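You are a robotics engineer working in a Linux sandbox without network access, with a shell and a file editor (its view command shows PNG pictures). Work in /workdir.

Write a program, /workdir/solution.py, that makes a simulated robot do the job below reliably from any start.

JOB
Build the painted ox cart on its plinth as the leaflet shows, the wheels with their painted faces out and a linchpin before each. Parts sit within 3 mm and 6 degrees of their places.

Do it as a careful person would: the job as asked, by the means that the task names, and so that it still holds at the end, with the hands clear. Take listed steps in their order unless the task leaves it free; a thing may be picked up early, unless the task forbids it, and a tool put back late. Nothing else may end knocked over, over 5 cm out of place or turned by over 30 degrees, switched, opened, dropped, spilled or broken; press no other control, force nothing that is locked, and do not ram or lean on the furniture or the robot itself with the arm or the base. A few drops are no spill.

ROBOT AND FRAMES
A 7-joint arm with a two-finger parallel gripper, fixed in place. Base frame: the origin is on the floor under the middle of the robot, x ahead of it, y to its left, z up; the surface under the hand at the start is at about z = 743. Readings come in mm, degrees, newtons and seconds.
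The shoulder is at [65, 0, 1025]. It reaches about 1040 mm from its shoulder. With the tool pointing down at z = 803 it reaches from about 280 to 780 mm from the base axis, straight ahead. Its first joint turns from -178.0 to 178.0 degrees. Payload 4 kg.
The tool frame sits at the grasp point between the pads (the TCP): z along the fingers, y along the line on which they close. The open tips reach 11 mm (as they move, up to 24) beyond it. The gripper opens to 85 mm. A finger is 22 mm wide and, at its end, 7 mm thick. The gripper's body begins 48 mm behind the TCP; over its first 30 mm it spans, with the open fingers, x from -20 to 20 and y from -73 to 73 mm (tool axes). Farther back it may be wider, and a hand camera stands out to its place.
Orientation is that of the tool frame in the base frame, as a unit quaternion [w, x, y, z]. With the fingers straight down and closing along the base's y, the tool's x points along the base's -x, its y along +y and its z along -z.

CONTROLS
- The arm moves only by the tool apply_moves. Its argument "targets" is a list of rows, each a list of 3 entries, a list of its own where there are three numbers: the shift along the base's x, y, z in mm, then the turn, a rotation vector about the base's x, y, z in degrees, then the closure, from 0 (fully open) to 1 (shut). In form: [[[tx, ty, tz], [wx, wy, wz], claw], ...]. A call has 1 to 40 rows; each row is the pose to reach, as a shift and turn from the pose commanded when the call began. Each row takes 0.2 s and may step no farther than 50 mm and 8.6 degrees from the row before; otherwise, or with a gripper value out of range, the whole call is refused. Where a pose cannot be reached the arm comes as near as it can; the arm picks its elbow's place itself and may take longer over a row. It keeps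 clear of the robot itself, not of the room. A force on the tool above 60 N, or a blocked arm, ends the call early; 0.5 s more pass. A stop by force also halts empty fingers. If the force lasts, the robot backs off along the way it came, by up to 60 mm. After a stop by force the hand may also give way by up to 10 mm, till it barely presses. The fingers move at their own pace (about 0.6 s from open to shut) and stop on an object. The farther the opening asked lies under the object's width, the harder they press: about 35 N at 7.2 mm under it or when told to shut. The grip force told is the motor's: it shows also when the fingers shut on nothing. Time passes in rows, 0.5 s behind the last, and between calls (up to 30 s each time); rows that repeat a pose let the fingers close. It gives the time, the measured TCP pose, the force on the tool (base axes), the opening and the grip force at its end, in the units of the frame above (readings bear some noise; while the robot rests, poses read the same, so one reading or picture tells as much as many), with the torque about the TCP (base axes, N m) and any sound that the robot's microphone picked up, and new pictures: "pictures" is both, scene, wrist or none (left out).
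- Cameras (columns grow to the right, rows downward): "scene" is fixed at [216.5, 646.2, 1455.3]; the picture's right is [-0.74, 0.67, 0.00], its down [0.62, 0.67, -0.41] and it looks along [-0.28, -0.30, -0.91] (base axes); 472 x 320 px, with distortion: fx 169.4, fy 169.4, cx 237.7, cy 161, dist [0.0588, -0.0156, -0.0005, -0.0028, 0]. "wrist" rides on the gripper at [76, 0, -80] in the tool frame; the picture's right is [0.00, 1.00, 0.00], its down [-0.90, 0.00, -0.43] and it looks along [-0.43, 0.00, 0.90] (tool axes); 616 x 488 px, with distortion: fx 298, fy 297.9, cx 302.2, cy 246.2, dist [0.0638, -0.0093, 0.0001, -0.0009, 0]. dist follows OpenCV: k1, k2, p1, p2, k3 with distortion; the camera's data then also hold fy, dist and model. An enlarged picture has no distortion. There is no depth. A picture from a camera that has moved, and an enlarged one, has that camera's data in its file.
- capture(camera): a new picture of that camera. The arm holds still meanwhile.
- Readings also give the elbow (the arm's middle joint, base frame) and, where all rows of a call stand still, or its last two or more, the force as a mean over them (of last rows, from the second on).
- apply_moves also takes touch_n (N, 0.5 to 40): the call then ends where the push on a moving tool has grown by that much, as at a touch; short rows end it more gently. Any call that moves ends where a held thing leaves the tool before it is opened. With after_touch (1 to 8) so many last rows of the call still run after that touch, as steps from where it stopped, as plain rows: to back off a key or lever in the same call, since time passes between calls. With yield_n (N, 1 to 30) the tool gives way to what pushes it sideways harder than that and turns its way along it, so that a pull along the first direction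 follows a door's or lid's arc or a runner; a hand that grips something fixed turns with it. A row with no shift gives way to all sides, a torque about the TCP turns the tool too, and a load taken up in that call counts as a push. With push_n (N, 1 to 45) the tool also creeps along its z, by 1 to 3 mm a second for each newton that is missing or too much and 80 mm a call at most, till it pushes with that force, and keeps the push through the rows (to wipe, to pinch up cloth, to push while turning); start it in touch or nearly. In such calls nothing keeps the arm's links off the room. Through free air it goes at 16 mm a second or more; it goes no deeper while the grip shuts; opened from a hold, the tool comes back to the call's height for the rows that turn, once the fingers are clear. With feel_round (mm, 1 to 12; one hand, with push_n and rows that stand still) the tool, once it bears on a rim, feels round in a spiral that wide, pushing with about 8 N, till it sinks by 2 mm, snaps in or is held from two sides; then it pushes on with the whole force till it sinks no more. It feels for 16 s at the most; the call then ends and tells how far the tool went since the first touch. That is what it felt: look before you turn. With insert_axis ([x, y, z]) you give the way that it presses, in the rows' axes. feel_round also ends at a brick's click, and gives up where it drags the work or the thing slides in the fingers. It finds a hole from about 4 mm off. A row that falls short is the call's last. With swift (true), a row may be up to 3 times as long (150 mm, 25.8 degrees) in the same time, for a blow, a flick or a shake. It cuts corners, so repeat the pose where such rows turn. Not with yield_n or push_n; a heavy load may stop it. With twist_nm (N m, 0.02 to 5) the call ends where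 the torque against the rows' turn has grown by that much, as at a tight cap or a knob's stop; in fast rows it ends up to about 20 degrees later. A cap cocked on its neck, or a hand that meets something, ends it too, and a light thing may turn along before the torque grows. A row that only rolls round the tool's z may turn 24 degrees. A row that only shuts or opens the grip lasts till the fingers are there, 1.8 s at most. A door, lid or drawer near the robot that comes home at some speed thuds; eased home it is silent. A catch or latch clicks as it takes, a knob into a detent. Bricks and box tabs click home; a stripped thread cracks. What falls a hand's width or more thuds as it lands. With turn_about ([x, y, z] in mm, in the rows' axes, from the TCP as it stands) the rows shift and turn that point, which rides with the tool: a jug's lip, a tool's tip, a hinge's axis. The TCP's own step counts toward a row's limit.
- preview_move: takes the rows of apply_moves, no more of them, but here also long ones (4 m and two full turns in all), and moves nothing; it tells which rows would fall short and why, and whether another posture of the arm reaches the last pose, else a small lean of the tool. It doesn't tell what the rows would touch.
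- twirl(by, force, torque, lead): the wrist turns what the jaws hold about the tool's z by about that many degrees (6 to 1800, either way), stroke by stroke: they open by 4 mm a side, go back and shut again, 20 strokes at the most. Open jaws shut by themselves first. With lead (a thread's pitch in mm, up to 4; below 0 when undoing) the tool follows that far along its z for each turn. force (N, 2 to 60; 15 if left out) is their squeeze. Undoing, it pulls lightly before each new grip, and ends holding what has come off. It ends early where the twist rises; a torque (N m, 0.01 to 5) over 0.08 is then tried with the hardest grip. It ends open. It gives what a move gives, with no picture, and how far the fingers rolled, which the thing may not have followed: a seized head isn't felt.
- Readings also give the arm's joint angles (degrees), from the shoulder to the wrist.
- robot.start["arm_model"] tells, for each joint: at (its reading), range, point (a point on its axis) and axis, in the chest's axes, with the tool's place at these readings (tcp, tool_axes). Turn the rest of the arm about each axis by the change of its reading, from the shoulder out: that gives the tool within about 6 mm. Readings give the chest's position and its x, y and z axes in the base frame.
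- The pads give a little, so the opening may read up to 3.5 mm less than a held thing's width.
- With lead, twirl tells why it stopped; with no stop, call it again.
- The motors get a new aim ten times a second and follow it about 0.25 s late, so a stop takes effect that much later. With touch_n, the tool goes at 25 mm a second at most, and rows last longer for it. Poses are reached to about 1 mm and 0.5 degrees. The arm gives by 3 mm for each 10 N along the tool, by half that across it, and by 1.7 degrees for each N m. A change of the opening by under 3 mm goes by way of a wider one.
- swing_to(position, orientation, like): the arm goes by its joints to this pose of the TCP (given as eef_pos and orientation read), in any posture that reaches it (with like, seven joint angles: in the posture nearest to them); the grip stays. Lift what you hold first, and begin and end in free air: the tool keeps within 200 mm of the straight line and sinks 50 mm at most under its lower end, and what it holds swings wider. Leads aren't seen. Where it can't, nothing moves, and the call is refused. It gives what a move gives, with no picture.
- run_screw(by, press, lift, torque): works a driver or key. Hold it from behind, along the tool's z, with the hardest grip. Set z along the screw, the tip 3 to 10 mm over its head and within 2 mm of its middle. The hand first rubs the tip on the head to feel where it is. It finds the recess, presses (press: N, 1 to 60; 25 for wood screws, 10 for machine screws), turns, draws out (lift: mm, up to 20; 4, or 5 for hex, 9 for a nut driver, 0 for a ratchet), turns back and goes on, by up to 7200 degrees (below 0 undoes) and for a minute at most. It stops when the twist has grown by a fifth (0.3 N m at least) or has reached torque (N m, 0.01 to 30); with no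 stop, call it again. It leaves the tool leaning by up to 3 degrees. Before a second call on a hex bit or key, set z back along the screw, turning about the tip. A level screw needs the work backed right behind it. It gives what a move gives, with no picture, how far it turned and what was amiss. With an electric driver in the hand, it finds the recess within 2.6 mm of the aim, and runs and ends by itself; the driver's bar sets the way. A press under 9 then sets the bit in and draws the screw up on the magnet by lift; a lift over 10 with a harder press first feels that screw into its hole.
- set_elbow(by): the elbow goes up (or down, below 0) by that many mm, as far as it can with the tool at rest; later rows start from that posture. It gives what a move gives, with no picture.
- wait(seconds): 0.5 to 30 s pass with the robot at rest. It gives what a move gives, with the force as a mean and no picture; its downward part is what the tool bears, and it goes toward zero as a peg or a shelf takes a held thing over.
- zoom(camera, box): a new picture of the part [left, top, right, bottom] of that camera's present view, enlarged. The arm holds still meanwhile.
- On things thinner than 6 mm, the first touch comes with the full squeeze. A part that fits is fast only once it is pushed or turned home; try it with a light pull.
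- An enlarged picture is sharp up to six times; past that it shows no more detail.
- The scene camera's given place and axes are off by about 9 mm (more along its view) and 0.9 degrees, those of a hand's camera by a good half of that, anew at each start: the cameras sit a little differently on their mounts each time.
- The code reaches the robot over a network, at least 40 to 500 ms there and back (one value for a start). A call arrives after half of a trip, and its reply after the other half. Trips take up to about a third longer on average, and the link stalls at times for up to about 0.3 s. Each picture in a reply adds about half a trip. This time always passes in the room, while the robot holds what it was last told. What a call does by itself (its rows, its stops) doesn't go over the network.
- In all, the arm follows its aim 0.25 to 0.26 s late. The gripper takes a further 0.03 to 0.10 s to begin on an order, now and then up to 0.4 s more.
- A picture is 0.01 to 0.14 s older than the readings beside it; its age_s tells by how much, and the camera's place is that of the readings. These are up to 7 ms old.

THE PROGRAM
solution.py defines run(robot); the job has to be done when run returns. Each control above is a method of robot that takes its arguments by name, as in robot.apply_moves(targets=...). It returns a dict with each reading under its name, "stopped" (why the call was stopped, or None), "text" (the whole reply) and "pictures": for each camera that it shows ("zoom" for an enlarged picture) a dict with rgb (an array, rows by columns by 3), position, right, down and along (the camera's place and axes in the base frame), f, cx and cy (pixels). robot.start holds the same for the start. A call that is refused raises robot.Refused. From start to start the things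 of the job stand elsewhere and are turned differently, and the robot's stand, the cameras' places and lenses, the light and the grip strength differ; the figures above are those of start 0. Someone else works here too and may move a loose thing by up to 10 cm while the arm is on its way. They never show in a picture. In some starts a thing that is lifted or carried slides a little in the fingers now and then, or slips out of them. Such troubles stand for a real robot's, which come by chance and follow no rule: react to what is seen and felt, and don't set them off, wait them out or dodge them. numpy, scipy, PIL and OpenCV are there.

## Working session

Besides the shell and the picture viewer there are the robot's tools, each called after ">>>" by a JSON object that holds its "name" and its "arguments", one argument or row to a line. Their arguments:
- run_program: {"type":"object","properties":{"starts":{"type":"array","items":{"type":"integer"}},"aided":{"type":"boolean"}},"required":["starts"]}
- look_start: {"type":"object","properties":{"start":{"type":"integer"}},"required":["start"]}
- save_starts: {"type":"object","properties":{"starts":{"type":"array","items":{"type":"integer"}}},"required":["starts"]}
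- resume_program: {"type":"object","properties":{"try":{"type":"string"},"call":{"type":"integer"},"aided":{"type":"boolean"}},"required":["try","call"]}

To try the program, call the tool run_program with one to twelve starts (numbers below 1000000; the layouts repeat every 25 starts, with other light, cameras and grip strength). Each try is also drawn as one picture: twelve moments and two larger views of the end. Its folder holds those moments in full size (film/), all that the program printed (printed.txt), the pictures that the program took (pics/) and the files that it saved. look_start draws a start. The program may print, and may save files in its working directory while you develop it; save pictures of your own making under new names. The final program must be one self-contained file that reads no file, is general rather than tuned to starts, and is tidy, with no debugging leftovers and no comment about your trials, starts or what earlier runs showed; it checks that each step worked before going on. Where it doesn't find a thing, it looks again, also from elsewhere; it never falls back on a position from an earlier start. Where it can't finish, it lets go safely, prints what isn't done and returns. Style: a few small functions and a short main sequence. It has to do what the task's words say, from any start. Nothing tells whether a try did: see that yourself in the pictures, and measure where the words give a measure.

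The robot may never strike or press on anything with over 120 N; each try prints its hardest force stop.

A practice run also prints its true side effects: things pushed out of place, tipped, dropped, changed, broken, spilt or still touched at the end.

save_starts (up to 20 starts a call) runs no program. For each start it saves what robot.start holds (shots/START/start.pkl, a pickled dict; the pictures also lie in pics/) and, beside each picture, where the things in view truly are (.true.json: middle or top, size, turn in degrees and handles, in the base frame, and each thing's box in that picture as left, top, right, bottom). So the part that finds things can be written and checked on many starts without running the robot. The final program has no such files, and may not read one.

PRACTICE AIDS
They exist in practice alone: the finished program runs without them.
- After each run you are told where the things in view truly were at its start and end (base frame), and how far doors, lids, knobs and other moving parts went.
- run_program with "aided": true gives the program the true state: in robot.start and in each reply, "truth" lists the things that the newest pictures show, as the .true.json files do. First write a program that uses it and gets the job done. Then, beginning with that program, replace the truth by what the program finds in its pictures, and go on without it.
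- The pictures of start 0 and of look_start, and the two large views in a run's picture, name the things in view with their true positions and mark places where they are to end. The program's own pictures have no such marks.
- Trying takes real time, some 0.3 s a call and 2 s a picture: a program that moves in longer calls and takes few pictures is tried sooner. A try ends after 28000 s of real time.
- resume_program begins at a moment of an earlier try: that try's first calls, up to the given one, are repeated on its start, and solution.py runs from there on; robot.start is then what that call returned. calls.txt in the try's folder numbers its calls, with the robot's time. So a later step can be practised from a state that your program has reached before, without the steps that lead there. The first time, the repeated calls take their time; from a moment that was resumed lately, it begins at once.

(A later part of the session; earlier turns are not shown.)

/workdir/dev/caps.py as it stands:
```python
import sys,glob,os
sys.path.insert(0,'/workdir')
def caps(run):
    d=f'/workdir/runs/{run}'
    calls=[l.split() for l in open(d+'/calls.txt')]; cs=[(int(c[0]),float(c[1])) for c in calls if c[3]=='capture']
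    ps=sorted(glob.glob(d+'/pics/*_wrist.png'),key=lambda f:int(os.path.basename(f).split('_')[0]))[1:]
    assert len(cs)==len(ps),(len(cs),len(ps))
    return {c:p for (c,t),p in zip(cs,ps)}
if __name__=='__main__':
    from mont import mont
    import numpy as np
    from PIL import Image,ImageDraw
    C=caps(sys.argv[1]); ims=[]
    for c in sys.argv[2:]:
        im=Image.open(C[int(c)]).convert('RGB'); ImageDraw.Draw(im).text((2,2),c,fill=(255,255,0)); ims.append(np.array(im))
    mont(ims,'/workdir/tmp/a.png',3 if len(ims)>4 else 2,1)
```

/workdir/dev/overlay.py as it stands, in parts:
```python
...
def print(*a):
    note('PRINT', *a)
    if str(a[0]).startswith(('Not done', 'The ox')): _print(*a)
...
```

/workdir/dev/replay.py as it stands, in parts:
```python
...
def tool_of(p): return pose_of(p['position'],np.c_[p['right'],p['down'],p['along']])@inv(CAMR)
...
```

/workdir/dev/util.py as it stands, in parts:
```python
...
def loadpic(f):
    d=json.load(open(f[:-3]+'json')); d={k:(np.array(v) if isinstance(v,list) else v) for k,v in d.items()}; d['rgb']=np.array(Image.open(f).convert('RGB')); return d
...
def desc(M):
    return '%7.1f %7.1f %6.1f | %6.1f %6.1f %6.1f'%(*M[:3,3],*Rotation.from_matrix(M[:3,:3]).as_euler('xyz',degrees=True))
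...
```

```bash
cd /workdir; awk '$1>842' runs/030_start223/calls.txt | awk '{printf "%s:%d%s ", $1,$2,substr($4,1,1)}'; echo; cd dev; python - <<'E'
from replay import *
C=caps('030_start223')
for c in C:
    if c>842: print(c,desc(tool_of(loadpic(C[c]))))
E
```

```text
843:1990s 844:1993a 845:1996a 846:1997a 847:2000a 848:2001a 849:2003a 850:2004a 851:2010s 852:2011a 853:2011c 854:2012a 855:2016s 856:2016a 857:2016c 858:2017a 859:2022s 860:2022a 861:2022c 862:2023a 863:2027s 864:2028a 865:2028c 866:2037a 867:2038a 868:2041s 869:2042a 870:2044a 871:2044c 872:2045a 873:2047a 874:2048s 875:2050a 876:2050c 877:2053a 878:2059s 879:2061a 880:2061c 881:2063a 882:2068s 883:2069a 884:2071a 885:2071c 886:2079a 887:2080a 888:2081a 889:2087s 890:2088a 891:2088c 892:2090a 893:2091a 894:2092a 895:2097s 896:2098a 897:2098c 898:2099a 899:2103s 900:2104a 901:2104c 902:2105a 903:2109s 904:2110a 905:2110c 906:2111a 907:2114s 908:2115a 909:2115c 910:2120a 911:2122s 912:2123a 913:2124a 914:2124c 915:2126a 916:2127a 917:2129s 918:2130a 919:2131a 920:2131c 921:2132a 922:2134a 923:2139s 924:2140a 925:2140c 926:2143a 927:2150s 928:2152a 929:2152c 930:2160a 931:2162a 932:2170s 933:2172a 934:2172c 935:2174a 936:2174c 937:2175a 938:2178a 939:2180a 940:2181a 941:2183a 942:2185a 943:2188a 944:2194s 945:2197a 946:2197c 947:2199a 948:2202a 949:2202c 950:2203a 951:2203c 952:2204a 953:2206a 954:2208a 955:2210a 956:2211a 957:2211c 958:2213a 959:2214a 960:2216a 961:2216a 962:2225s 963:2226a 964:2228a 965:2228c 966:2229a 967:2231a 968:2236s 969:2238a 970:2239a 971:2239c 972:2243a 973:2245a 974:2246a 975:2253s 976:2254a 977:2254c 978:2257a 979:2257c 980:2258a 981:2260a 982:2263a 983:2264a 984:2265a 985:2267a 986:2270a 987:2272a 988:2275s 989:2278s 990:2282s 991:2284a 992:2284c 993:2287a 994:2291s 995:2294s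 996:2295a 997:2295c 998:2296a 999:2300s 1000:2301a 1001:2301c 1002:2303a 1003:2306s 1004:2308s 1005:2308c 1006:2311s 1007:2311c 1008:2313s 1009:2313c 1010:2315s 1011:2316c 1012:2318s 1013:2318c 1014:2327s 1015:2330s 1016:2332a 1017:2332c 1018:2334a 1019:2338a 1020:2338c 1021:2340a 1022:2340c 1023:2342a 1024:2344a 1025:2344c 1026:2352a 1027:2352c 1028:2354a 1029:2356a 1030:2358a 1031:2358c 1032:2360a 1033:2361a 1034:2362a 1035:2367s 1036:2371s 1037:2373a 1038:2373c 1039:2374a 1040:2380s 1041:2381a 1042:2381c 1043:2384a 1044:2385a 1045:2390s 1046:2395s 1047:2396a 1048:2396c 1049:2398a 1050:2398c 1051:2399a 1052:2404a 1053:2406a 1054:2407a 1055:2409a 1056:2412a 1057:2418s 1058:2424s 1059:2424c 1060:2427a 1061:2429a 1062:2429c 1063:2432a 1064:2439s 1065:2440a 1066:2440c 1067:2442a 1068:2446s 1069:2447a 1070:2447c 1071:2455a 1072:2458s 1073:2461s 1074:2461c 1075:2464s 1076:2464c 1077:2466s 1078:2467c 1079:2469s 1080:2469c 1081:2471s 1082:2471c 1083:2496s 1084:2496c 1085:2500a 1086:2501a 1087:2501c 1088:2505a 1089:2511s 1090:2513a 1091:2513c 1092:2515a 1093:2519s 1094:2521a 1095:2521c 1096:2534a 1097:2539s 1098:2543s 1099:2545a 1100:2545c 1101:2548a 1102:2552a 1103:2552c 1104:2554a 1105:2555c 1106:2559a 1107:2565s 1108:2566a 1109:2566c 1110:2568a 1111:2572s 1112:2573a 1113:2573c 1114:2579a 1115:2588s 1116:2590a 1117:2590c 1118:2592a 1119:2596a 1120:2596c 1121:2598a 1122:2598c 1123:2600a 1124:2603a 1125:2603c 1126:2608a 1127:2613s 1128:2615a 1129:2615c 1130:2616a 1131:2620s 1132:2622a 1133:2622c 1134:2626a 1135:2628s 1136:2630a 1137:2635a 1138:2636a 1139:2639a 1140:2640a 1141:2642a 
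853   720.7   -24.1  984.7 | -180.0    5.0   90.5
857   746.1   -98.2  999.3 | -179.9  -10.0   25.3
861   741.3  -129.2  999.9 |  179.9   -9.8  -44.3
865   692.6  -189.6  985.5 |  180.0    4.9 -109.7
871   732.7   -48.1  891.3 |  179.7  -25.0  -96.8
876   721.6   -49.0  891.8 |  179.7  -24.9  -76.9
880   696.1   -82.2  891.4 | -179.8  -24.9    2.8
885   724.9  -112.1  892.2 | -180.0  -25.1   83.0
891   729.2   -80.9  966.0 | -179.9   -0.1   -9.2
897   647.9   276.9  984.4 | -179.9    4.9  117.8
901   703.4   223.8 1000.8 |  180.0  -10.2   52.9
905   713.5   193.9 1000.4 | -180.0   -9.9  -17.2
909   698.9   117.9  984.3 |  179.9    4.9  -82.2
914   717.4   133.2  888.9 | -179.9   15.2  -72.7
920   724.2   163.2  898.5 | -179.9    5.1  -52.8
925   702.2   200.9  904.5 | -179.9  -10.2   27.0
929   631.6   213.2  887.5 |  179.8   14.8  167.2
934   727.4   -80.1  969.5 | -179.8  -30.1   -9.2
936   728.2   -80.8  794.2 | -179.8  -30.0   -9.2
946   531.2  -380.1  822.6 | -180.0  -30.0 -134.9
949   580.6  -428.6  779.7 |  180.0  -30.1 -134.9
951   580.8  -429.2  772.5 | -180.0  -30.1 -135.0
957   580.3  -428.2  798.6 |  180.0  -30.0 -134.9
965   603.3  -426.1  872.8 |  179.9    0.1   10.3
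971   581.1  -452.6  873.3 | -180.0   -0.0  -89.4
977   572.9  -423.3  968.2 | -179.7   19.8   44.9
979   580.0  -429.1  793.4 | -179.5   19.9   45.4
992   588.9   105.2  899.2 |  179.7  -70.0   -5.0
997   538.9   163.5 1040.8 | -179.9  -20.0   18.5
1001   542.2   159.3 1041.0 | -179.9  -20.1   68.6
1005   169.8   515.4 1128.6 | -179.8  -25.6   77.9
1007   398.8   403.9 1129.2 | -179.8  -25.5   49.9
1009   548.1   198.5 1129.0 | -179.9  -25.7   21.8
1011   583.6   -54.4 1129.3 |  180.0  -25.6   -6.2
1013   496.4  -293.4 1129.0 |  179.9  -25.5  -33.9
1017   584.4   105.3  898.8 | -177.7  -71.4   -7.3
1020   588.7   160.1  842.4 |  179.5  -70.4   -4.9
1022   590.5   160.0  835.6 | -178.7  -71.2   -6.2
1025   590.0   159.6  825.4 | -177.7  -71.8   -7.6
1027   588.3   160.5  812.6 | -177.8  -71.5   -7.6
1031   587.4   159.9  939.7 | -177.7  -71.5   -7.6
1038   617.5   178.5  940.6 | -179.9   -0.1   66.1
1042   626.8   145.0  940.7 | -179.8    0.2  -33.9
1048   607.3   132.2  976.0 | -179.1  -50.1   84.2
1050   606.4   133.1  910.8 | -179.1  -50.1   83.8
1059   448.5  -106.9 1013.6 | -180.0   39.9 -175.6
1062   451.9  -177.2  988.5 | -179.3   43.5 -174.4
1066   381.8  -133.5 1041.4 | -179.8  -20.0  -22.6
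1070   381.6  -137.9 1039.8 | -180.0  -20.2   27.3
1074   170.1   515.5 1128.2 | -180.0  -25.9   78.1
1076   399.0   404.0 1128.8 | -180.0  -25.4   50.2
1078   548.6   198.0 1128.6 | -180.0  -25.5   22.0
1080   583.5   -53.9 1128.6 | -179.9  -25.8   -6.0
1082   496.6  -293.6 1128.5 | -179.9  -25.3  -33.9
1084   446.4  -106.9 1010.8 | -179.4   43.7 -174.9
1087   452.8  -177.3  991.3 | -179.6   39.7 -174.5
1091   381.8  -132.0 1041.3 | -179.9  -20.0  -22.8
1095   381.4  -137.5 1040.8 | -180.0  -20.1   27.2
1100   539.7   152.0  892.4 | -179.2   38.4  -94.3
1103   608.0   145.8  836.8 |  179.5   41.6  -95.4
1105   609.3   145.1  829.4 |  179.4   41.6  -96.8
1109   584.0   158.2 1040.0 |  179.9  -19.8   16.6
1113   586.0   155.7 1039.9 | -179.7  -20.1   66.7
1117   538.8   151.3  892.8 |  179.5   41.9  -95.7
1120   608.9   146.0  836.2 |  179.3   41.3  -95.7
1122   608.8   145.7  829.4 |  179.9   39.0  -95.3
1125   609.4   144.5  817.8 |  179.9   42.2  -96.5
1129   583.7   158.1 1039.8 | -180.0  -19.9   16.9
1133   586.4   155.3 1040.4 | -179.9  -19.9   66.9
```

```bash
cd /workdir; for r in runs/024_start* runs/025_start* runs/027_start*; do awk -v R=$r '/ plan /{name=$4" "$5} / gap /{ if (name ~ /board/) printf "%s/%s ", $4,$5; n=1} / confirm /{ if (name ~ /board/ && n) printf "[%s] ", $4; n=0} /does not go home/{printf "FAIL "} /DROPPED/{ if ($0 ~ /board/) printf "DROP "} END{print R}' $r/log.txt; done
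```

```text
DROP DROP 16.20/16.20 [0.65] 21.25/21.25 [0.65] 24.95/24.95 [0.65] 28.40/8.92 [0.59] 18.97/18.97 [0.69] 29.59/10.90 [0.66] 23.66/23.66 [0.62] 28.87/10.60 [0.64] 13.51/13.51 [0.38] 27.22/10.43 [0.67] runs/024_start10
DROP DROP 8.70/8.70 [0.71] runs/024_start11
runs/024_start14
DROP DROP -0.29/-0.29 [0.66] runs/024_start18
DROP DROP 1.46/1.46 [0.62] runs/024_start19
DROP DROP runs/024_start20
runs/024_start21
DROP DROP -0.54/-0.54 [0.65] 12.11/-0.13 [0.22] runs/024_start22
DROP DROP runs/024_start23
DROP DROP runs/024_start6
DROP DROP runs/024_start7
FAIL FAIL FAIL runs/024_start9
DROP DROP -1.61/-1.61 [0.80] DROP runs/025_start100
0.69/0.69 [0.77] 1.33/1.33 [0.75] DROP -0.01/-0.01 [0.74] runs/025_start101
DROP 13.53/13.53 [0.58] 0.15/0.15 [0.77] DROP DROP DROP DROP -1.34/-1.34 [0.88] 0.34/0.34 [0.60] runs/025_start102
DROP 0.96/0.96 [0.86] DROP DROP DROP 13.06/-0.03 [0.88] 2.49/2.49 [0.70] runs/025_start103
-0.79/-0.79 [0.74] DROP -0.56/-0.56 [0.79] DROP runs/025_start104
DROP 12.52/-0.68 [0.83] 15.45/15.45 [0.86] DROP DROP -5.35/-5.35 [0.48] DROP 62.10/62.13 63.03/64.88 55.13/46.36 52.72/52.72 52.08/50.87 52.78/52.78 53.64/53.65 FAIL 50.82/51.62 53.50/52.92 45.14/44.90 45.12/45.00 45.27/44.88 44.90/45.12 44.54/44.59 FAIL -6.92/-6.92 [0.48] 0.25/0.25 [0.91] runs/025_start105
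DROP -0.29/-0.29 [0.76] DROP 1.44/1.44 [0.70] DROP DROP 13.10/-0.62 [0.81] -3.91/-3.91 [0.64] runs/025_start106
DROP 0.67/0.67 [0.69] DROP DROP runs/025_start107
0.85/0.85 [0.88] DROP -2.82/-2.82 [0.54] DROP FAIL FAIL runs/025_start108
DROP DROP -3.34/-3.34 [0.88] -0.19/-0.19 [0.58] runs/025_start109
DROP -0.32/-0.32 [0.68] DROP DROP DROP DROP DROP DROP runs/025_start110
DROP 0.90/0.90 [0.63] DROP DROP DROP -3.89/-3.89 [0.79] 8.32/8.32 [0.73] DROP 0.97/0.97 [0.75] 0.27/0.27 [0.76] runs/025_start111
-0.13/-0.13 [0.67] 1.21/1.21 [0.66] -2.10/-2.10 [0.84] 0.10/0.10 [0.76] runs/027_start200
0.04/0.04 [0.73] -0.36/-0.36 [0.78] -2.05/-2.05 [0.73] 0.16/0.16 [0.58] runs/027_start201
-1.04/-1.04 [0.76] -0.23/-0.23 [0.82] -2.58/-2.58 [0.67] 1.04/1.04 [0.71] runs/027_start202
2.89/2.89 [0.76] 1.26/1.26 [0.87] -1.93/-1.93 [0.77] -1.55/-1.55 [0.87] runs/027_start203
1.76/1.76 [0.64] 0.14/0.14 [0.65] -3.21/-3.21 [0.82] 1.18/1.18 [0.77] runs/027_start204
2.62/2.62 [0.76] -0.09/-0.09 [0.80] 0.74/0.74 [0.84] -2.27/-2.27 [0.63] runs/027_start205
-0.29/-0.29 [0.63] -0.37/-0.37 [0.67] -5.66/-5.66 [0.72] DROP 8.46/8.46 12.43/12.43 12.51/8.63 11.83/10.80 11.61/-1.52 [0.70] -0.24/-0.24 [0.51] runs/027_start206
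1.39/1.39 [0.70] -2.33/-2.33 [0.68] -1.83/-1.83 [0.65] 0.51/0.51 [0.59] runs/027_start207
0.72/0.72 [0.73] -0.81/-0.81 [0.83] -1.91/-1.91 [0.80] 0.17/0.17 [0.71] runs/027_start208
-3.15/-3.15 -3.88/-3.88 [0.79] 0.17/0.17 [0.76] -2.07/-2.07 [0.87] 0.94/0.94 [0.63] runs/027_start209
0.67/0.67 [0.63] 0.29/0.29 [0.77] -2.94/-2.94 [0.89] 0.46/0.46 [0.79] runs/027_start210
0.56/0.56 [0.64] -0.27/-0.27 [0.71] -0.37/-0.37 [0.68] -1.49/-1.49 [0.63] runs/027_start211
```

```bash
cd /workdir; python dev/caps.py 030_start223 992 1022 1050 1059 1062 1087 1100 1105 1125; grep -h -A12 "plan long board.* 61 " runs/025_start10[2-6]/log.txt | grep -o "1.0) .*w[0-9.]*" | head -5; grep -h " plan long board\| plan short board" runs/025_start*/log.txt runs/027_start206/log.txt | awk '{print $4,$6,"lean",$15,"w",$16,$NF}' | sort -k5,6 | uniq -c | head -70
```

```text
     17 long 0.00 lean 0.00 w 5 0
      2 long 0.32 lean 10.00 w 5 0
      1 long 0.36 lean 10.00 w 5 0
      1 long 0.38 lean 10.00 w 5 0
      1 long 0.58 lean 0.00 w 5 0
      1 long 0.97 lean 0.00 w 5 0
      1 long 1.28 lean 20.00 w 5 0
      1 long 16.55 lean 12.00 w 5 24
      1 long 17.03 lean 4.20 w 5 32
      1 long 17.05 lean 4.41 w 5 32
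      1 long 17.07 lean 4.67 w 5 32
      1 long 17.63 lean 5.84 w 5 32
      1 long 2.20 lean 20.00 w 5 0
      1 long 2.22 lean 20.00 w 5 0
      1 long 2.34 lean 10.76 w 5 0
      1 long 2.51 lean 10.76 w 5 0
      1 long 2.92 lean 0.00 w 5 0
      1 long 20.28 lean 7.68 w 5 32
      1 long 20.41 lean 7.66 w 5 32
      1 long 20.67 lean 7.19 w 5 32
      1 long 20.82 lean 7.33 w 5 32
      1 long 3.26 lean 10.76 w 5 0
      1 long 3.85 lean 20.38 w 5 0
      1 long 4.42 lean 10.00 w 5 0
      1 long 45.01 lean 2.03 w 5 24
      1 long 45.01 lean 2.05 w 5 24
      1 long 6.57 lean 50.08 w 5 0
      1 long 6.58 lean 40.14 w 5 0
     26 short 0.00 lean 0.00 w 5 0
      1 short 0.32 lean 10.00 w 5 0
      2 short 45.00 lean 0.00 w 5 32
      1 short 45.00 lean 0.01 w 5 40
      1 short 46.28 lean 20.00 w 5 32
      1 short 7.11 lean 50.00 w 5 0
      1 short 7.12 lean 50.04 w 5 0
      1 short 7.12 lean 50.05 w 5 0
      1 short 7.16 lean 50.13 w 5 0
      2 long 24.03 lean 30.00 w 61 24
      1 long 27.15 lean 30.00 w 61 32
      1 long 51.39 lean 0.00 w 61 32
      1 long 52.09 lean 10.00 w 61 32
      1 short 24.36 lean 32.06 w 61 48
      1 short 24.58 lean 30.00 w 61 48
      1 short 24.61 lean 30.00 w 61 48
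      1 short 24.98 lean 30.00 w 61 48
      2 short 25.00 lean 30.00 w 61 48
      1 short 25.70 lean 39.98 w 61 48
      1 short 25.76 lean 30.00 w 61 48
      1 short 26.01 lean 30.00 w 61 48
      1 short 31.88 lean 30.00 w 61 48
      1 short 32.07 lean 35.52 w 61 48
      4 short 52.79 lean 0.00 w 61 40
      1 short 57.14 lean 19.62 w 61 48
      1 short 60.15 lean 19.03 w 61 40
```

View /workdir/tmp/a.png

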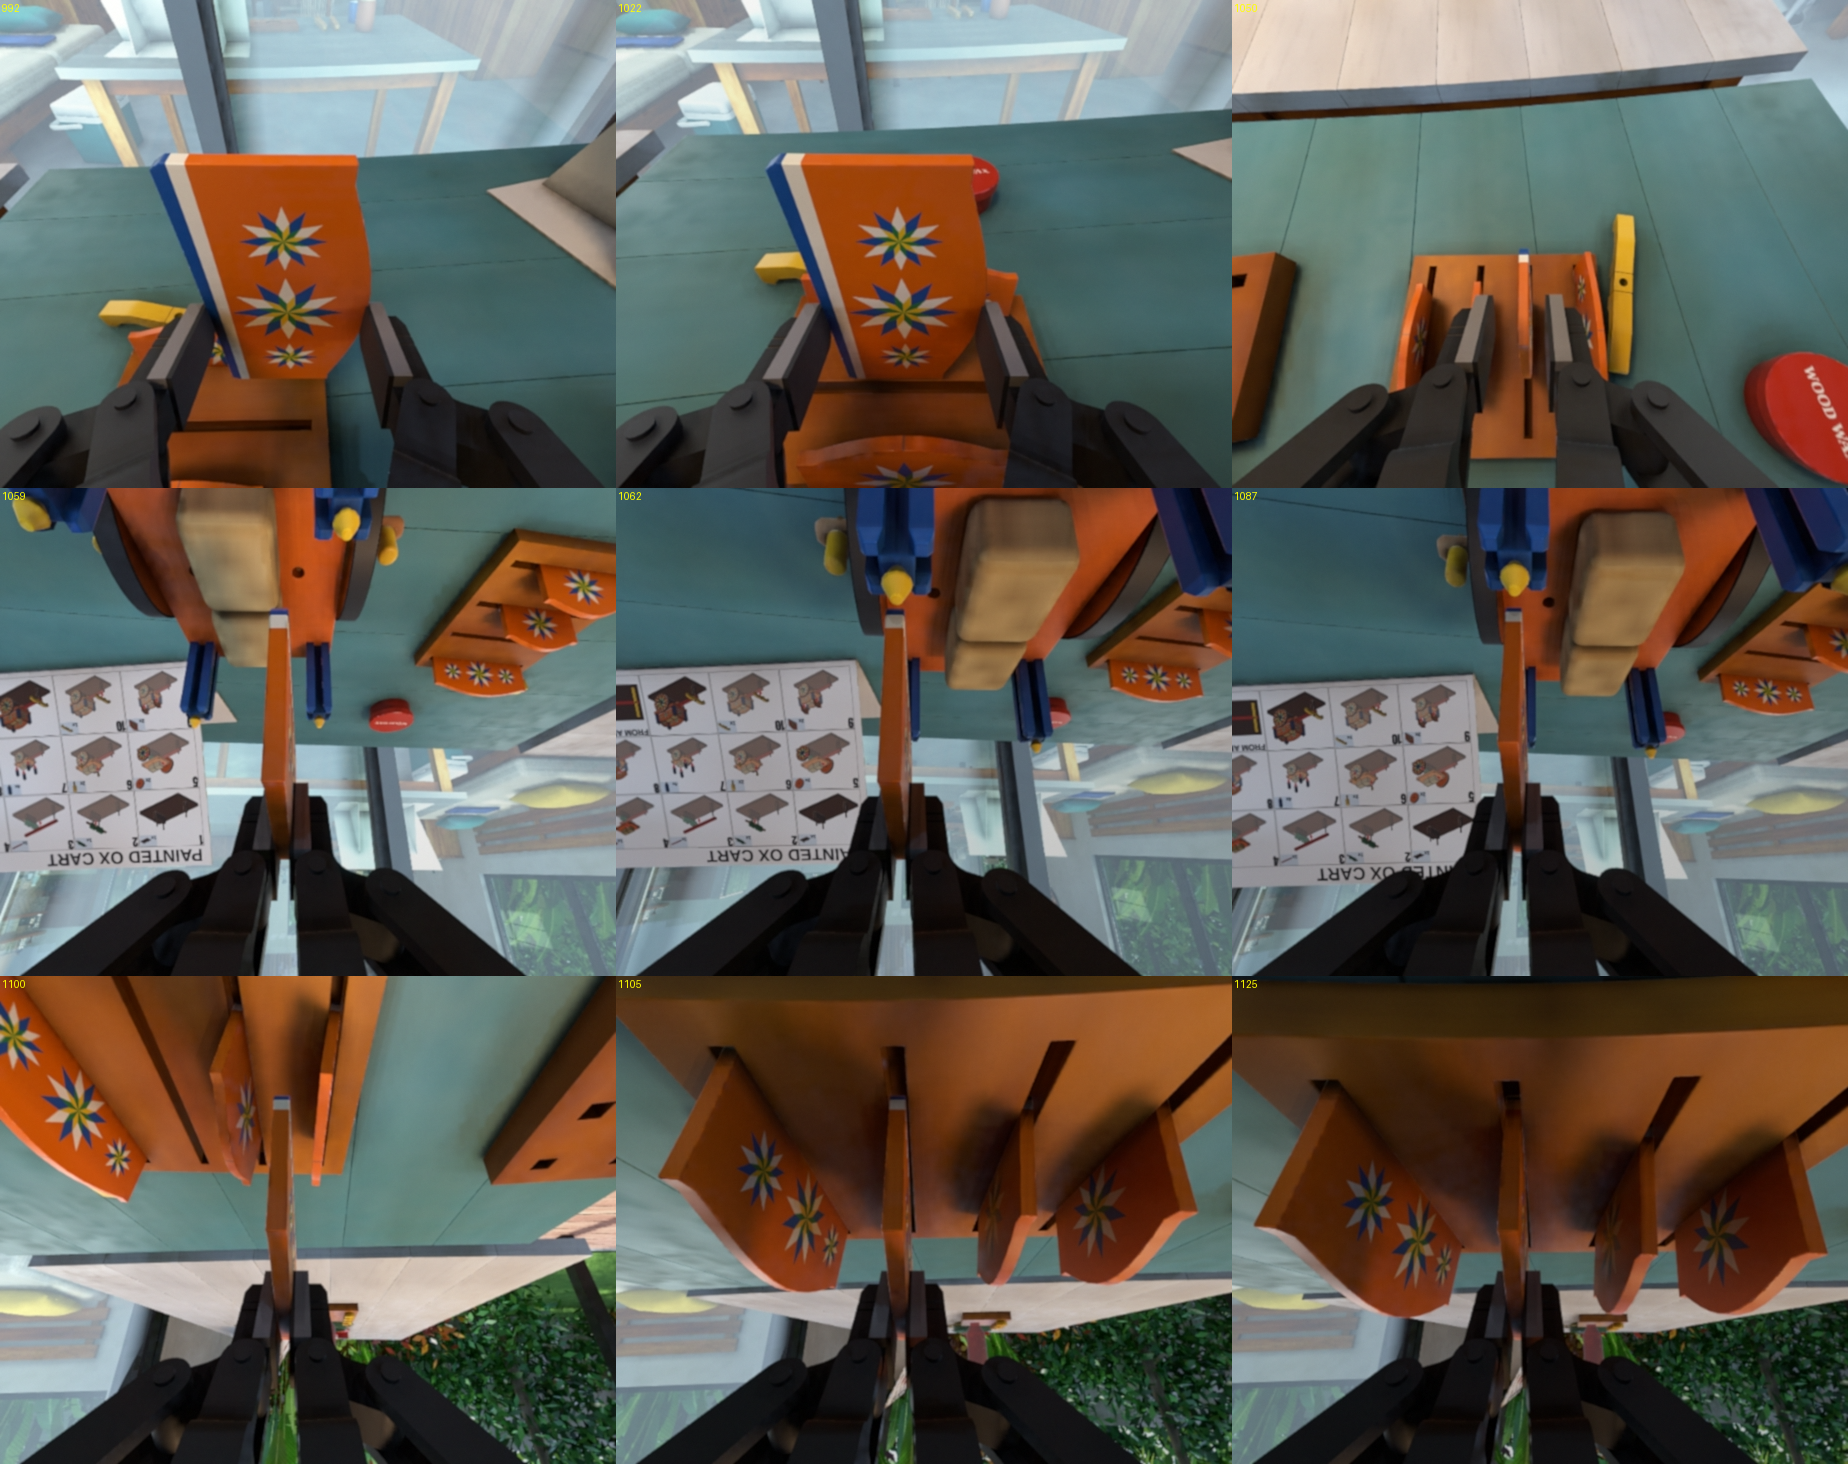

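```bash
cd /workdir; for r in runs/025_start* runs/027_start206; do awk -v R=$r '/ plan /{on=0; if ($5=="board" && $NF==0 && $15>25) {on=1; print R, substr($0,1,110)}} on && /  held | gap |PRINT|confirm/{print "   ", substr($0,1,150)}' $r/log.txt; done | cut -c1-170 | head -130
```

```text
runs/025_start102 2348.4 c1006 plan short board 7.16 [508.7 256.2 799.0 | -179.6 50.1 -91.1] lean 50.13 5 21 [0.0 0.0 0.0 | -0.0
    2385.5 c1022   held 270 short board [-0.   0.   0.1  0.  -0.4  0. ] Terr [-0.6 -1.   2.3] tilt 0
    2390.4 c1025   held 271 short board [-0.2 -0.1  0.3 -0.  -0.9 -0.1] Terr [-0.3 -1.7  1.8] tilt 0
    2394.7 c1027   held 272 short board [-0.2 -0.1  0.3 -0.  -0.9 -0.1] Terr [-0.4 -0.7  1.3] tilt 1
    2407.4 c1029 gap 0.34 0.34 [-0.1 -0.1 0.3 | 0.1 0.2 -0.0] [-0.25 -0.06  0.27 -0.02 -0.88 -0.11] True
    2427.7 c1041 confirm 0.60 [-0.0 -1.1 -0.1 | -0.9 0.1 -0.1] short board
runs/025_start103 5636.5 c2089 plan short board 7.12 [275.1 661.6 798.3 | 179.5 50.0 -47.0] lean 50.04 5 21 [0.0 0.0 0.0 | 0.0 0
    5675.6 c2105   held 424 short board [ 0.1  0.7 -2.2  0.6  0.4  0.5] Terr [ 0.2 -0.   0.8] tilt 0
    5680.4 c2108   held 425 short board [ 0.7  0.6 -0.3  0.3  1.5  0.6] Terr [-0.6  1.7 -1.6] tilt 0
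    5683.6 c2110   held 426 short board [ 0.6  0.7 -4.7  0.6  0.7  0.7] Terr [-0.4  0.4  2.9] tilt 2
    5695.4 c2112 gap 2.49 2.49 [0.1 0.5 2.5 | -0.0 0.0 -0.1] [ 0.56  0.67 -4.68  0.59  0.71  0.75] True
    5716.1 c2124 confirm 0.70 [0.2 1.3 0.7 | 0.3 0.1 0.4] short board
runs/025_start105 1401.3 c661 plan long board 6.58 [382.3 639.6 825.1 | 179.9 -40.1 124.6] lean 40.14 5 21 [0.0 0.0 0.0 | 0.0 0.
    1445.7 c680   held 167 long board [-0.4  0.3 -0.3  0.2  2.5  0.9] Terr [-1.1 -0.4  0.9] tilt 0
    1449.8 c683   held 168 long board [ 0.   0.2 -0.3  0.1  2.6  0.7] Terr [-1.  -0.9  1.2] tilt 2
    1452.0 c685   held 169 long board [ 0.1  0.3 -0.2  0.1  2.4  1. ] Terr [-0.8 -1.1  0.6] tilt 2
    1460.5 c687 gap 15.45 15.45 [0.7 0.2 15.5 | -0.0 -0.3 -0.1] [ 0.11  0.3  -0.22  0.09  2.44  1.03] True
    1484.0 c700 confirm 0.86 [0.1 -0.4 -0.4 | -0.5 0.4 -0.2] long board
runs/025_start106 3036.9 c1220 plan short board 7.12 [588.9 213.2 798.2 | 179.9 50.1 96.8] lean 50.05 5 21 [-0.0 0.0 -0.0 | -0.0
    3076.2 c1239   held 299 short board [ 0.   0.6 -0.  -0.1  0.2 -0.4] Terr [ 1.1  0.2 -2.7] tilt 0
    3081.4 c1242   held 300 short board [ 0.1  0.6 -0.1  0.   0.5 -0.3] Terr [ 0.2  0.3 -2.2] tilt 0
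    3085.8 c1244   held 301 short board [-0.3  0.9  0.   0.  -0.1 -0.4] Terr [ 0.7  0.6 -1.9] tilt 0
    3099.1 c1246 gap -3.91 -3.91 [0.5 -0.5 -3.9 | 0.1 0.3 -0.2] [-0.33  0.93  0.03  0.02 -0.09 -0.35] True
    3120.1 c1258 confirm 0.64 [-0.3 0.2 -0.9 | 0.1 -0.0 -0.4] short board
runs/025_start111 1738.6 c783 plan long board 6.57 [228.3 607.2 823.4 | 180.0 -50.1 112.0] lean 50.08 5 21 [0.0 0.0 0.0 | 0.0 0.
    1781.1 c801   held 192 long board [ 0.2  0.1  0.2 -0.3 -0.3  0.5] Terr [3.1 2.4 3.1] tilt 3
    1786.6 c804   held 193 long board [ 0.   0.1  0.1 -0.1 -0.   0.6] Terr [3.4 2.7 3.5] tilt 2
    1790.2 c806   held 194 long board [-0.1  0.1  0.4 -0.1  0.3  0.6] Terr [2.6 2.9 3.7] tilt 2
    1801.5 c808 gap 8.32 8.32 [-1.5 -0.2 8.3 | -0.1 0.2 -0.1] [-0.12  0.11  0.41 -0.11  0.29  0.58] True
    1818.9 c819 confirm 0.73 [-0.2 0.0 0.1 | 0.2 0.1 -0.1] long board
runs/027_start206 2021.6 c775 plan short board 7.11 [591.7 211.6 799.1 | -179.8 50.0 96.7] lean 50.00 5 21 [0.0 0.0 0.0 | 0.0 0.
    2064.1 c794   held 199 short board [-0.6  0.4 -0.1  0.3 -0.7  0.3] 
    2069.5 c797   held 200 short board [ 0.   0.2 -2.9  0.2  0.1  0.2] 
    2074.7 c799   held 201 short board [ 0.1  0.3 -2.3  0.2  0.2  0.4] 
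    2087.3 c801 gap -0.24 -0.24 [-1.0 -0.8 -0.2 | 0.1 0.3 -0.1] [ 0.13  0.31 -2.26  0.23  0.2   0.41] True
    2110.5 c813 confirm 0.51 [-0.6 0.7 -0.3 | 0.7 0.3 0.3] short board
```

```bash
cd /workdir; n=$(grep -n "does not go home" runs/025_start105/log.txt | head -1 | cut -d: -f1); sed -n "$((n-170)),$((n+260))p" runs/025_start105/log.txt | grep -E " plan |  held | gap |PRINT|confirm|locate|DROP|inject" | cut -c1-190 | head -90; n=$(grep -n "does not go home" runs/025_start108/log.txt | head -1 | cut -d: -f1); grep "does not go home" runs/02[457]*/log.txt | cut -c1-120
```

```text
3154.3 c1338 locate short board [325, 326, 327, 328] 0.63 [334.8 637.8 744.0 | -0.0 -0.0 124.3] Terr [ 0.8  1.8 -3.3] tilt 6 t8
3195.6 c1359 locate short board [329, 330, 331, 332] 0.63 [335.3 636.8 744.0 | -0.0 0.0 -57.0] Terr [ 1.3  0.8 -3.3] tilt 6 t9
3195.6 c1359 plan short board 0.00 [335.3 636.8 805.2 | 180.0 0.0 -57.0] lean 0.00 5 21 [-0.0 0.0 -0.0 | 0.0 0.0 0.0] 0
3237.4 c1376   held 335 short board [ 0.4 -0.5  0.4  0.8  4.3 -0.7] Terr [-6.   6.8 -4.3] tilt 0
3243.6 c1380   held 336 short board [ 0.7 -0.5 12.4  0.2  6.3 -0.9] Terr [ -5.4   5.7 -15.5] tilt 4
3248.5 c1382   held 337 short board [-0.  -0.4 -0.1  0.4  0.4 -0.7] Terr [-6.9  7.4 -2.4] tilt 6
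3256.7 c1385   held 338 short board [ 0.2 -0.6  2.2  0.4  1.7 -0.8] Terr [-6.2  7.4 -6.4] tilt 0
3276.6 c1387   held 339 short board [ 0.1 -0.7  2.1  0.6  1.8 -0.9] Terr [-5.8  7.1 -6.4] tilt 0
3276.6 c1387 gap 62.10 62.13 [-0.4 1.5 62.1 | 0.1 -1.4 -1.2] [ 0.14 -0.69  2.07  0.59  1.82 -0.87] True
3281.7 c1390   held 340 short board [ 0.1 -0.6  2.6  0.5  1.5 -0.6] Terr [-6.1  7.  -6.4] tilt 2
3302.4 c1392   held 341 short board [ 0.4 -0.6  0.4  0.8  3.9 -0.7] Terr [-6.   6.7 -3.6] tilt 1
3302.4 c1392 gap 63.03 64.88 [1.7 3.0 64.9 | 0.0 -2.5 -1.4] [ 0.44 -0.61  0.35  0.78  3.9  -0.67] True
3308.7 c1395   held 342 short board [ 0.3 -0.9  3.6  0.5  3.1 -1.1] Terr [-6.9  7.8 -9.3] tilt 6
3322.8 c1397   held 343 short board [ 0.3 -0.8  3.6  0.6  2.9 -1.1] Terr [ -6.4   7.4 -10.1] tilt 6
3322.8 c1397 gap 55.13 46.36 [0.6 6.3 46.4 | 0.1 0.6 0.6] [ 0.27 -0.8   3.58  0.62  2.88 -1.1 ] True
3331.1 c1401   held 344 short board [ 0.1 -0.6  5.   0.1  1.1 -0.9] Terr [ -7.8   7.3 -11.8] tilt 7
3331.1 c1401 gap 52.72 52.72 [-2.2 0.3 52.7 | -0.3 1.9 -0.0] [ 0.07 -0.55  5.04  0.07  1.13 -0.87] True
3336.8 c1404   held 345 short board [ 0.2 -0.6  4.1  0.6  2.5 -0.7] Terr [ -7.    7.8 -11.4] tilt 9
3357.3 c1406   held 346 short board [ 0.1 -0.5  5.1  0.1  1.2 -1. ] Terr [ -7.9   7.2 -11.6] tilt 9
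3357.3 c1406 gap 52.08 50.87 [-2.4 -0.0 50.9 | 0.0 -0.2 0.8] [ 0.08 -0.53  5.12  0.06  1.16 -0.95] True
3362.8 c1409   held 347 short board [ 0.2 -0.7  3.3  0.   2.9 -1.1] Terr [-6.5  7.6 -9.7] tilt 9
3362.8 c1409 gap 52.78 52.78 [-0.8 1.0 52.8 | -0.3 -1.6 0.1] [ 0.2  -0.7   3.33  0.    2.89 -1.11] True
3368.0 c1412   held 348 short board [ 0.2 -0.8  3.6  0.5  2.4 -0.9] Terr [-6.9  7.9 -9.8] tilt 7
3388.4 c1414   held 349 short board [ 0.3 -0.8  3.4  0.6  2.6 -0.9] Terr [-6.   7.3 -9.8] tilt 7
3388.4 c1414 gap 53.64 53.65 [-3.3 3.9 53.7 | 0.5 0.1 -0.8] [ 0.27 -0.82  3.37  0.56  2.59 -0.86] True
3394.4 c1416 PRINT Setback: the short board does not go home.
3394.4 c1416 PRINT Looking for the plinth.
3422.4 c1427   held 352 short board [ 0.3 -0.8  3.8  0.5  2.7 -0.8] Terr [ -6.7   7.3 -10.3] tilt 7
3427.2 c1430   held 353 short board [ 0.6 -0.6  0.6  0.4  6.8 -0.4] Terr [-5.8  6.4 -7.1] tilt 7
3432.7 c1432   held 354 short board [ 0.  -0.7 -0.1  0.7  0.4 -0.8] Terr [-7.7  7.8 -5.7] tilt 3
3441.0 c1435   held 355 short board [ 0.1 -0.4  5.1 -0.   1.2 -0.6] Terr [ -7.3   6.9 -11.7] tilt 10
3461.4 c1437   held 356 short board [ 0.3 -0.8  3.7  0.6  2.4 -1. ] Terr [ -6.4   6.9 -10.9] tilt 10
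3461.4 c1437 gap 50.82 51.62 [1.3 2.3 51.6 | -0.2 -2.0 -0.7] [ 0.28 -0.77  3.7   0.57  2.39 -0.99] True
3466.8 c1440   held 357 short board [ 0.2 -0.8  3.6  0.5  2.7 -1.1] Terr [ -6.2   7.7 -10. ] tilt 8
3487.2 c1442   held 358 short board [ 0.3 -0.7  4.1  0.4  2.3 -0.8] Terr [ -6.4   7.8 -10.6] tilt 8
3487.2 c1442 gap 53.50 52.92 [-0.4 4.6 52.9 | -0.3 0.0 -1.3] [ 0.28 -0.68  4.09  0.41  2.29 -0.8 ] True
3495.4 c1446   held 359 short board [ 0.3 -0.7  4.   0.5  2.3 -0.8] Terr [ -6.2   7.2 -10.3] tilt 8
3515.7 c1448   held 360 short board [ 0.3 -0.8  4.1  0.6  2.7 -1. ] Terr [ -6.4   7.3 -10.6] tilt 8
3515.7 c1448 gap 45.14 44.90 [-0.5 5.2 44.9 | 0.2 -0.5 1.8] [ 0.29 -0.8   4.11  0.6   2.73 -0.98] True
3524.8 c1452   held 361 short board [ 0.3 -0.8  4.   0.6  2.4 -1. ] Terr [ -7.4   7.5 -10.4] tilt 7
3545.1 c1454   held 362 short board [ 0.3 -1.   3.1  0.6  3.1 -1.2] Terr [-7.4  7.3 -9.5] tilt 8
3545.1 c1454 gap 45.12 45.00 [-2.8 4.4 45.0 | -0.0 -0.6 4.3] [ 0.29 -0.95  3.11  0.58  3.08 -1.17] True
3554.4 c1458   held 363 short board [ 0.3 -0.9  3.6  0.6  2.9 -1.2] Terr [ -7.    6.8 -10.2] tilt 7
3574.9 c1460   held 364 short board [ 0.2 -0.8  3.7  0.6  3.3 -1.1] Terr [ -7.2   7.7 -10.6] tilt 7
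3574.9 c1460 gap 45.27 44.88 [-3.1 6.6 44.9 | 0.1 -0.5 3.1] [ 0.25 -0.83  3.73  0.64  3.35 -1.06] True
3583.4 c1464   held 365 short board [ 0.3 -0.9  3.7  0.6  2.9 -1.1] Terr [ -6.9   6.9 -10.6] tilt 7
3603.1 c1466   held 366 short board [ 0.3 -0.8  3.5  0.4  3.3 -1.4] Terr [ -7.2   7.2 -10.4] tilt 7
3603.1 c1466 gap 44.90 45.12 [-4.4 7.6 45.1 | -0.2 -0.1 4.3] [ 0.31 -0.75  3.5   0.4   3.31 -1.39] True
3612.0 c1470   held 367 short board [ 0.3 -0.8  4.1  0.6  2.9 -1. ] Terr [ -7.1   7.6 -10.9] tilt 7
3632.2 c1472   held 368 short board [ 0.3 -0.8  3.4  0.6  3.1 -1.2] Terr [-7.1  7.5 -9.9] tilt 7
3632.2 c1472 gap 44.54 44.59 [-6.3 8.2 44.6 | 0.3 -0.1 3.9] [ 0.27 -0.76  3.43  0.58  3.09 -1.19] True
3638.3 c1474 PRINT Setback: the short board does not go home.
3638.3 c1474 PRINT Looking for the plinth.
3689.3 c1487   held 371 short board [ 0.3 -0.7  4.1  0.2  2.6 -0.8] Terr [ -5.5   8.9 -10.3] tilt 7
3692.0 c1490   held 372 short board [ 0.1 -0.6  3.5  0.3  3.  -0.8] Terr [ -5.2   8.3 -10. ] tilt 8
3693.6 c1492   held 373 short board [ 0.2 -0.6  3.8  0.2  2.6 -0.8] Terr [ -4.9   8.7 -10.6] tilt 8
3700.3 c1494 gap -6.92 -6.92 [-0.1 0.3 -6.9 | 0.1 -0.0 -0.3] [ 0.21 -0.56  3.84  0.17  2.59 -0.8 ] True
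3731.1 c1510 confirm 0.48 [-0.5 0.3 -5.7 | 0.3 0.2 -0.3] short board
3731.1 c1510 PRINT Looking for the short board.
3759.7 c1527 locate short board [377, 378, 379, 380] 0.60 [304.7 604.1 744.0 | -0.0 -0.0 -55.0] Terr [-1.3  1.1 -3.3] tilt 0 t7
3795.0 c1543 locate short board [381, 382, 383, 384] 0.55 [305.9 604.0 748.9 | 0.0 0.0 -55.4] Terr [-0.1  1.   1.6] tilt 0 t8
3795.0 c1543 plan short board 0.00 [305.9 604.0 810.1 | -180.0 0.0 -55.4] lean 0.00 5 21 [0.0 -0.0 0.0 | -0.0 0.0 -0.0] 0
3833.8 c1558   held 387 short board [-0.1 -0.4 -0.   0.2  0.3 -0.2] Terr [-0.7  0.6  0.8] tilt 0
runs/024_start9/log.txt:1203.0 c436 PRINT Setback: the stake does not go home.
runs/024_start9/log.txt:1427.7 c499 PRINT Setback: the stake does not go home.
runs/024_start9/log.txt:1758.8 c588 PRINT Setback: the stake does not go home.
runs/025_start105/log.txt:3394.4 c1416 PRINT Setback: the short board does not go home.
runs/025_start105/log.txt:3638.3 c1474 PRINT Setback: the short board does not go home.
runs/025_start108/log.txt:8173.2 c2857 PRINT Setback: the yoke does not go home.
runs/025_start108/log.txt:8323.1 c2912 PRINT Setback: the yoke does not go home.
```

```bash
cd /workdir; awk '$1>80 && $1<260' runs/030_start223/calls.txt | awk '{printf "%s:%d%s ", $1,$2,substr($4,1,1)}'; echo; cd dev; python - <<'E'
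from replay import *
C=caps('030_start223')
for c in C:
    if 80<c<260: print(c,desc(tool_of(loadpic(C[c]))))
E
grep -h -B3 "DROPPED" ../runs/027*/log.txt | cut -c1-200 | grep -v TEXT
```

```text
81:222c 82:223a 83:224a 84:226s 85:227c 86:232s 87:232c 88:234a 89:237s 90:240s 91:240c 92:242a 93:242c 94:243a 95:244a 96:247a 97:248a 98:250a 99:252a 100:253a 101:258s 102:258a 103:260a 104:269s 105:269c 106:272s 107:272c 108:277s 109:277c 110:280s 111:280c 112:292s 113:293a 114:293c 115:294a 116:298s 117:299a 118:299c 119:300a 120:306s 121:308a 122:308c 123:309a 124:314s 125:315a 126:316c 127:326a 128:327a 129:332s 130:337s 131:338a 132:338c 133:340a 134:340c 135:341a 136:342a 137:344a 138:346a 139:348a 140:350a 141:351a 142:353a 143:361s 144:361c 145:364s 146:364c 147:369s 148:369c 149:372s 150:373c 151:385s 152:386a 153:386c 154:387a 155:392s 156:393a 157:394c 158:395a 159:400s 160:401a 161:401c 162:403a 163:408s 164:409a 165:410a 166:410c 167:421a 168:422a 169:422a 170:427s 171:432s 172:433a 173:433c 174:435a 175:435c 176:437a 177:438a 178:440a 179:442a 180:445a 181:447a 182:448a 183:449a 184:457s 185:457c 186:460s 187:460c 188:465s 189:465c 190:469s 191:469c 192:480s 193:481a 194:481c 195:482a 196:487s 197:488a 198:488c 199:490a 200:495s 201:496a 202:496c 203:497a 204:502s 205:503a 206:504a 207:504c 208:515a 209:516a 210:521s 211:526s 212:527a 213:527c 214:529a 215:529c 216:530a 217:531a 218:534a 219:535a 220:537a 221:539a 222:542s 223:542c 224:544a 225:546a 226:547c 227:549a 228:549c 229:550a 230:554a 231:555a 232:557a 233:558a 234:558c 235:560a 236:561a 237:563s 238:563c 239:569s 240:569c 241:572a 242:576s 243:576c 244:578a 245:578c 246:579a 247:581a 248:582a 249:585a 250:587a 251:591s 252:596s 253:596c 254:599a 255:607a 256:607c 257:609a 258:609c 259:611a 
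81   435.7  -132.8  900.9 | -179.5   -0.8    3.3
85   401.4  -125.3  965.4 | -180.0   -0.1   26.9
87   387.1  -157.5  965.2 | -179.8    0.0  -73.0
91   536.4  -513.7  908.6 | -179.9    0.2  -38.3
93   542.6  -519.6  823.9 | -179.9    0.2  -38.4
105   607.4  -224.1  985.2 | -180.0    5.1   69.3
107   605.3  -301.9  999.2 | -179.9   -9.9    4.5
109   589.4  -328.8  999.6 |  179.9   -9.8  -65.2
111   522.9  -368.6  985.2 | -179.9    4.8 -130.4
114   573.3  -360.8  917.1 |  179.8   -9.8 -164.6
118   575.9  -326.4  914.4 |  179.8  -25.1  -84.8
122   585.6  -359.1  917.4 | -179.9  -10.0   -4.8
126   570.9  -390.2  913.2 | -180.0  -25.0   75.5
132   578.9  -359.8  908.3 |  179.9    0.2  -81.8
134   579.9  -360.4  823.5 |  179.9    0.2  -81.8
144   615.3  -281.5  984.5 | -179.7    4.8   65.0
146   606.7  -358.0  999.9 | -180.0   -9.9    0.2
148   589.2  -384.3  999.4 |  179.9   -9.9  -69.6
150   520.2  -419.4  985.0 |  179.7    4.9 -134.9
153   571.8  -360.2  917.4 |  179.7  -10.0 -164.6
157   563.9  -328.1  914.0 |  179.9  -25.0  -64.8
161   583.1  -358.6  918.1 | -179.9   -9.9   -4.6
166   569.0  -389.5  914.3 | -179.9  -25.0   75.2
173   577.9  -359.4  908.8 |  179.7    0.0  -80.5
175   576.9  -359.4  822.7 |  179.8    0.0  -80.5
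185   613.7  -281.2  984.6 | -179.9    4.7   65.1
187   605.1  -358.5  999.6 |  179.9  -10.1    0.5
189   587.5  -384.2  999.7 |  179.9   -9.7  -69.7
191   517.9  -418.4  984.7 | -179.9    5.2 -134.8
194   571.2  -357.4  916.4 |  179.9  -10.1 -164.5
198   562.8  -326.9  913.1 |  179.7  -24.9  -64.6
202   582.5  -357.0  917.9 |  179.9   -9.9   -4.8
207   568.2  -388.3  914.5 | -179.7  -25.0   74.9
213   577.1  -357.6  909.4 |  179.7    0.2  -80.5
215   576.9  -357.7  823.4 |  179.7    0.2  -80.5
223   459.2   -60.0  937.5 | -180.0    0.0    3.5
226   461.9  -130.0  913.7 |  179.9   -0.4    3.1
228   462.1  -130.7  907.2 |  179.9   -0.4    3.0
234   461.9  -130.4  946.9 |  179.9   -0.4    3.0
238   482.2  -118.7  996.8 |  179.8   -0.0   31.7
240   470.9  -151.4  996.9 | -179.9    0.0  -68.0
243   344.5    46.6  939.9 | -179.9   -0.0   19.2
245   345.0    47.0  898.8 | -179.9    0.0   19.0
253   464.2  -174.6 1042.6 |  179.8   -0.2 -176.7
256   468.0  -244.1  889.8 | -179.5   -1.2 -176.2
258   467.8  -237.5  890.5 | -179.4   -1.2 -176.1
 358.0 c135    . apply (8, [0.0, 0.0, 28.0], 1.0)  [390.0 -300.8 900.0 | -179.9 0.0 178.5] e [ 0.4  0.1 -0.1] w12.0 F [-0.6, -0.3, -0.5] 
 360.4 c136    . apply (7, [0.0, 0.0, 136.2], 1.0)  [388.9 -300.3 1036.3 | -180.0 -0.1 178.5] e [-0.7  0.6  0. ] w12.0 F [-1.2, 0.2, -0.8] 
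 363.3 c137 PRINT Setback: a part slipped out of the fingers.
 363.3 c137 DROPPED wheel [466.5 -103.5 975.0 | -0.1 -0.2 -90.2]
--
1602.4 c633    . apply (8, [0.0, 0.0, 28.0], 1.0)  [506.0 175.2 838.2 | 180.0 -0.2 -83.0] e [-0.  -0.2  0.2] w4.4 F [0.1, -1.3, 0.5] 
1605.2 c634    . apply (9, [0.0, 0.0, 172.7], 1.0)  [506.1 175.9 1011.3 | 180.0 -0.2 -83.0] e [0.1 0.5 0.6] w4.4 F [0.3, -0.1, -0.5] 
1608.5 c635 PRINT Setback: a part slipped out of the fingers.
1608.5 c635 DROPPED short board [490.3 121.2 957.1 | -0.1 0.1 -54.5]
--
1252.7 c570    . apply (2, [0.0, 0.0, 0.0], 1.0)  [543.8 679.0 777.2 | 164.5 -38.8 129.8] e [ 0.3 -0.2  0.6] w16.3 F [0.7, 0.0, 0.1] 
1254.8 c571    . apply (7, [-4.5, -2.6, 27.5], 1.0)  [539.3 676.5 804.6 | 164.5 -38.8 129.8] e [ 0.3 -0.1  0.5] w0.0 F [-0.2, -0.4, 0.5] 
1255.7 c572 PRINT Setback: a part slipped out of the fingers.
1255.7 c572 DROPPED yoke [540.9 687.2 769.5 | -12.0 0.1 119.9]
--
 193.6 c68     . apply (2, [0.0, 0.0, 0.0], 1.0)  [678.8 236.4 769.7 | 179.9 0.3 45.9] e [-0.2  0.2 -0.2] w16.3 F [-0.9, 0.3, 0.6] 
 195.8 c69     . apply (8, [0.0, 0.0, 28.0], 1.0)  [679.6 236.2 798.7 | 179.8 0.2 45.9] e [0.6 0.  0.8] w0.0 F [-1.5, -1.1, 0.3] 
 196.6 c70  PRINT Setback: a part slipped out of the fingers.
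 196.6 c70  DROPPED pole [641.3 196.6 772.7 | -0.2 -0.2 -44.1]
--
 734.5 c349    . apply (8, [0.0, 0.0, 28.0], 1.0)  [145.9 370.7 855.8 | -179.9 0.1 -37.1] e [-0.4 -0.  -0.2] w18.3 F [0.1, -0.7, -0.4] 
 737.0 c350    . apply (9, [0.0, 0.0, 166.8], 1.0)  [146.5 370.7 1024.0 | -179.9 0.1 -37.1] e [ 0.2 -0.   1.2] w18.3 F [0.4, 0.1, 0.7] 
 739.1 c351 PRINT Setback: a part slipped out of the fingers.
 739.1 c351 DROPPED stake [384.3 411.1 976.9 | -0.3 -0.6 -43.7]
```

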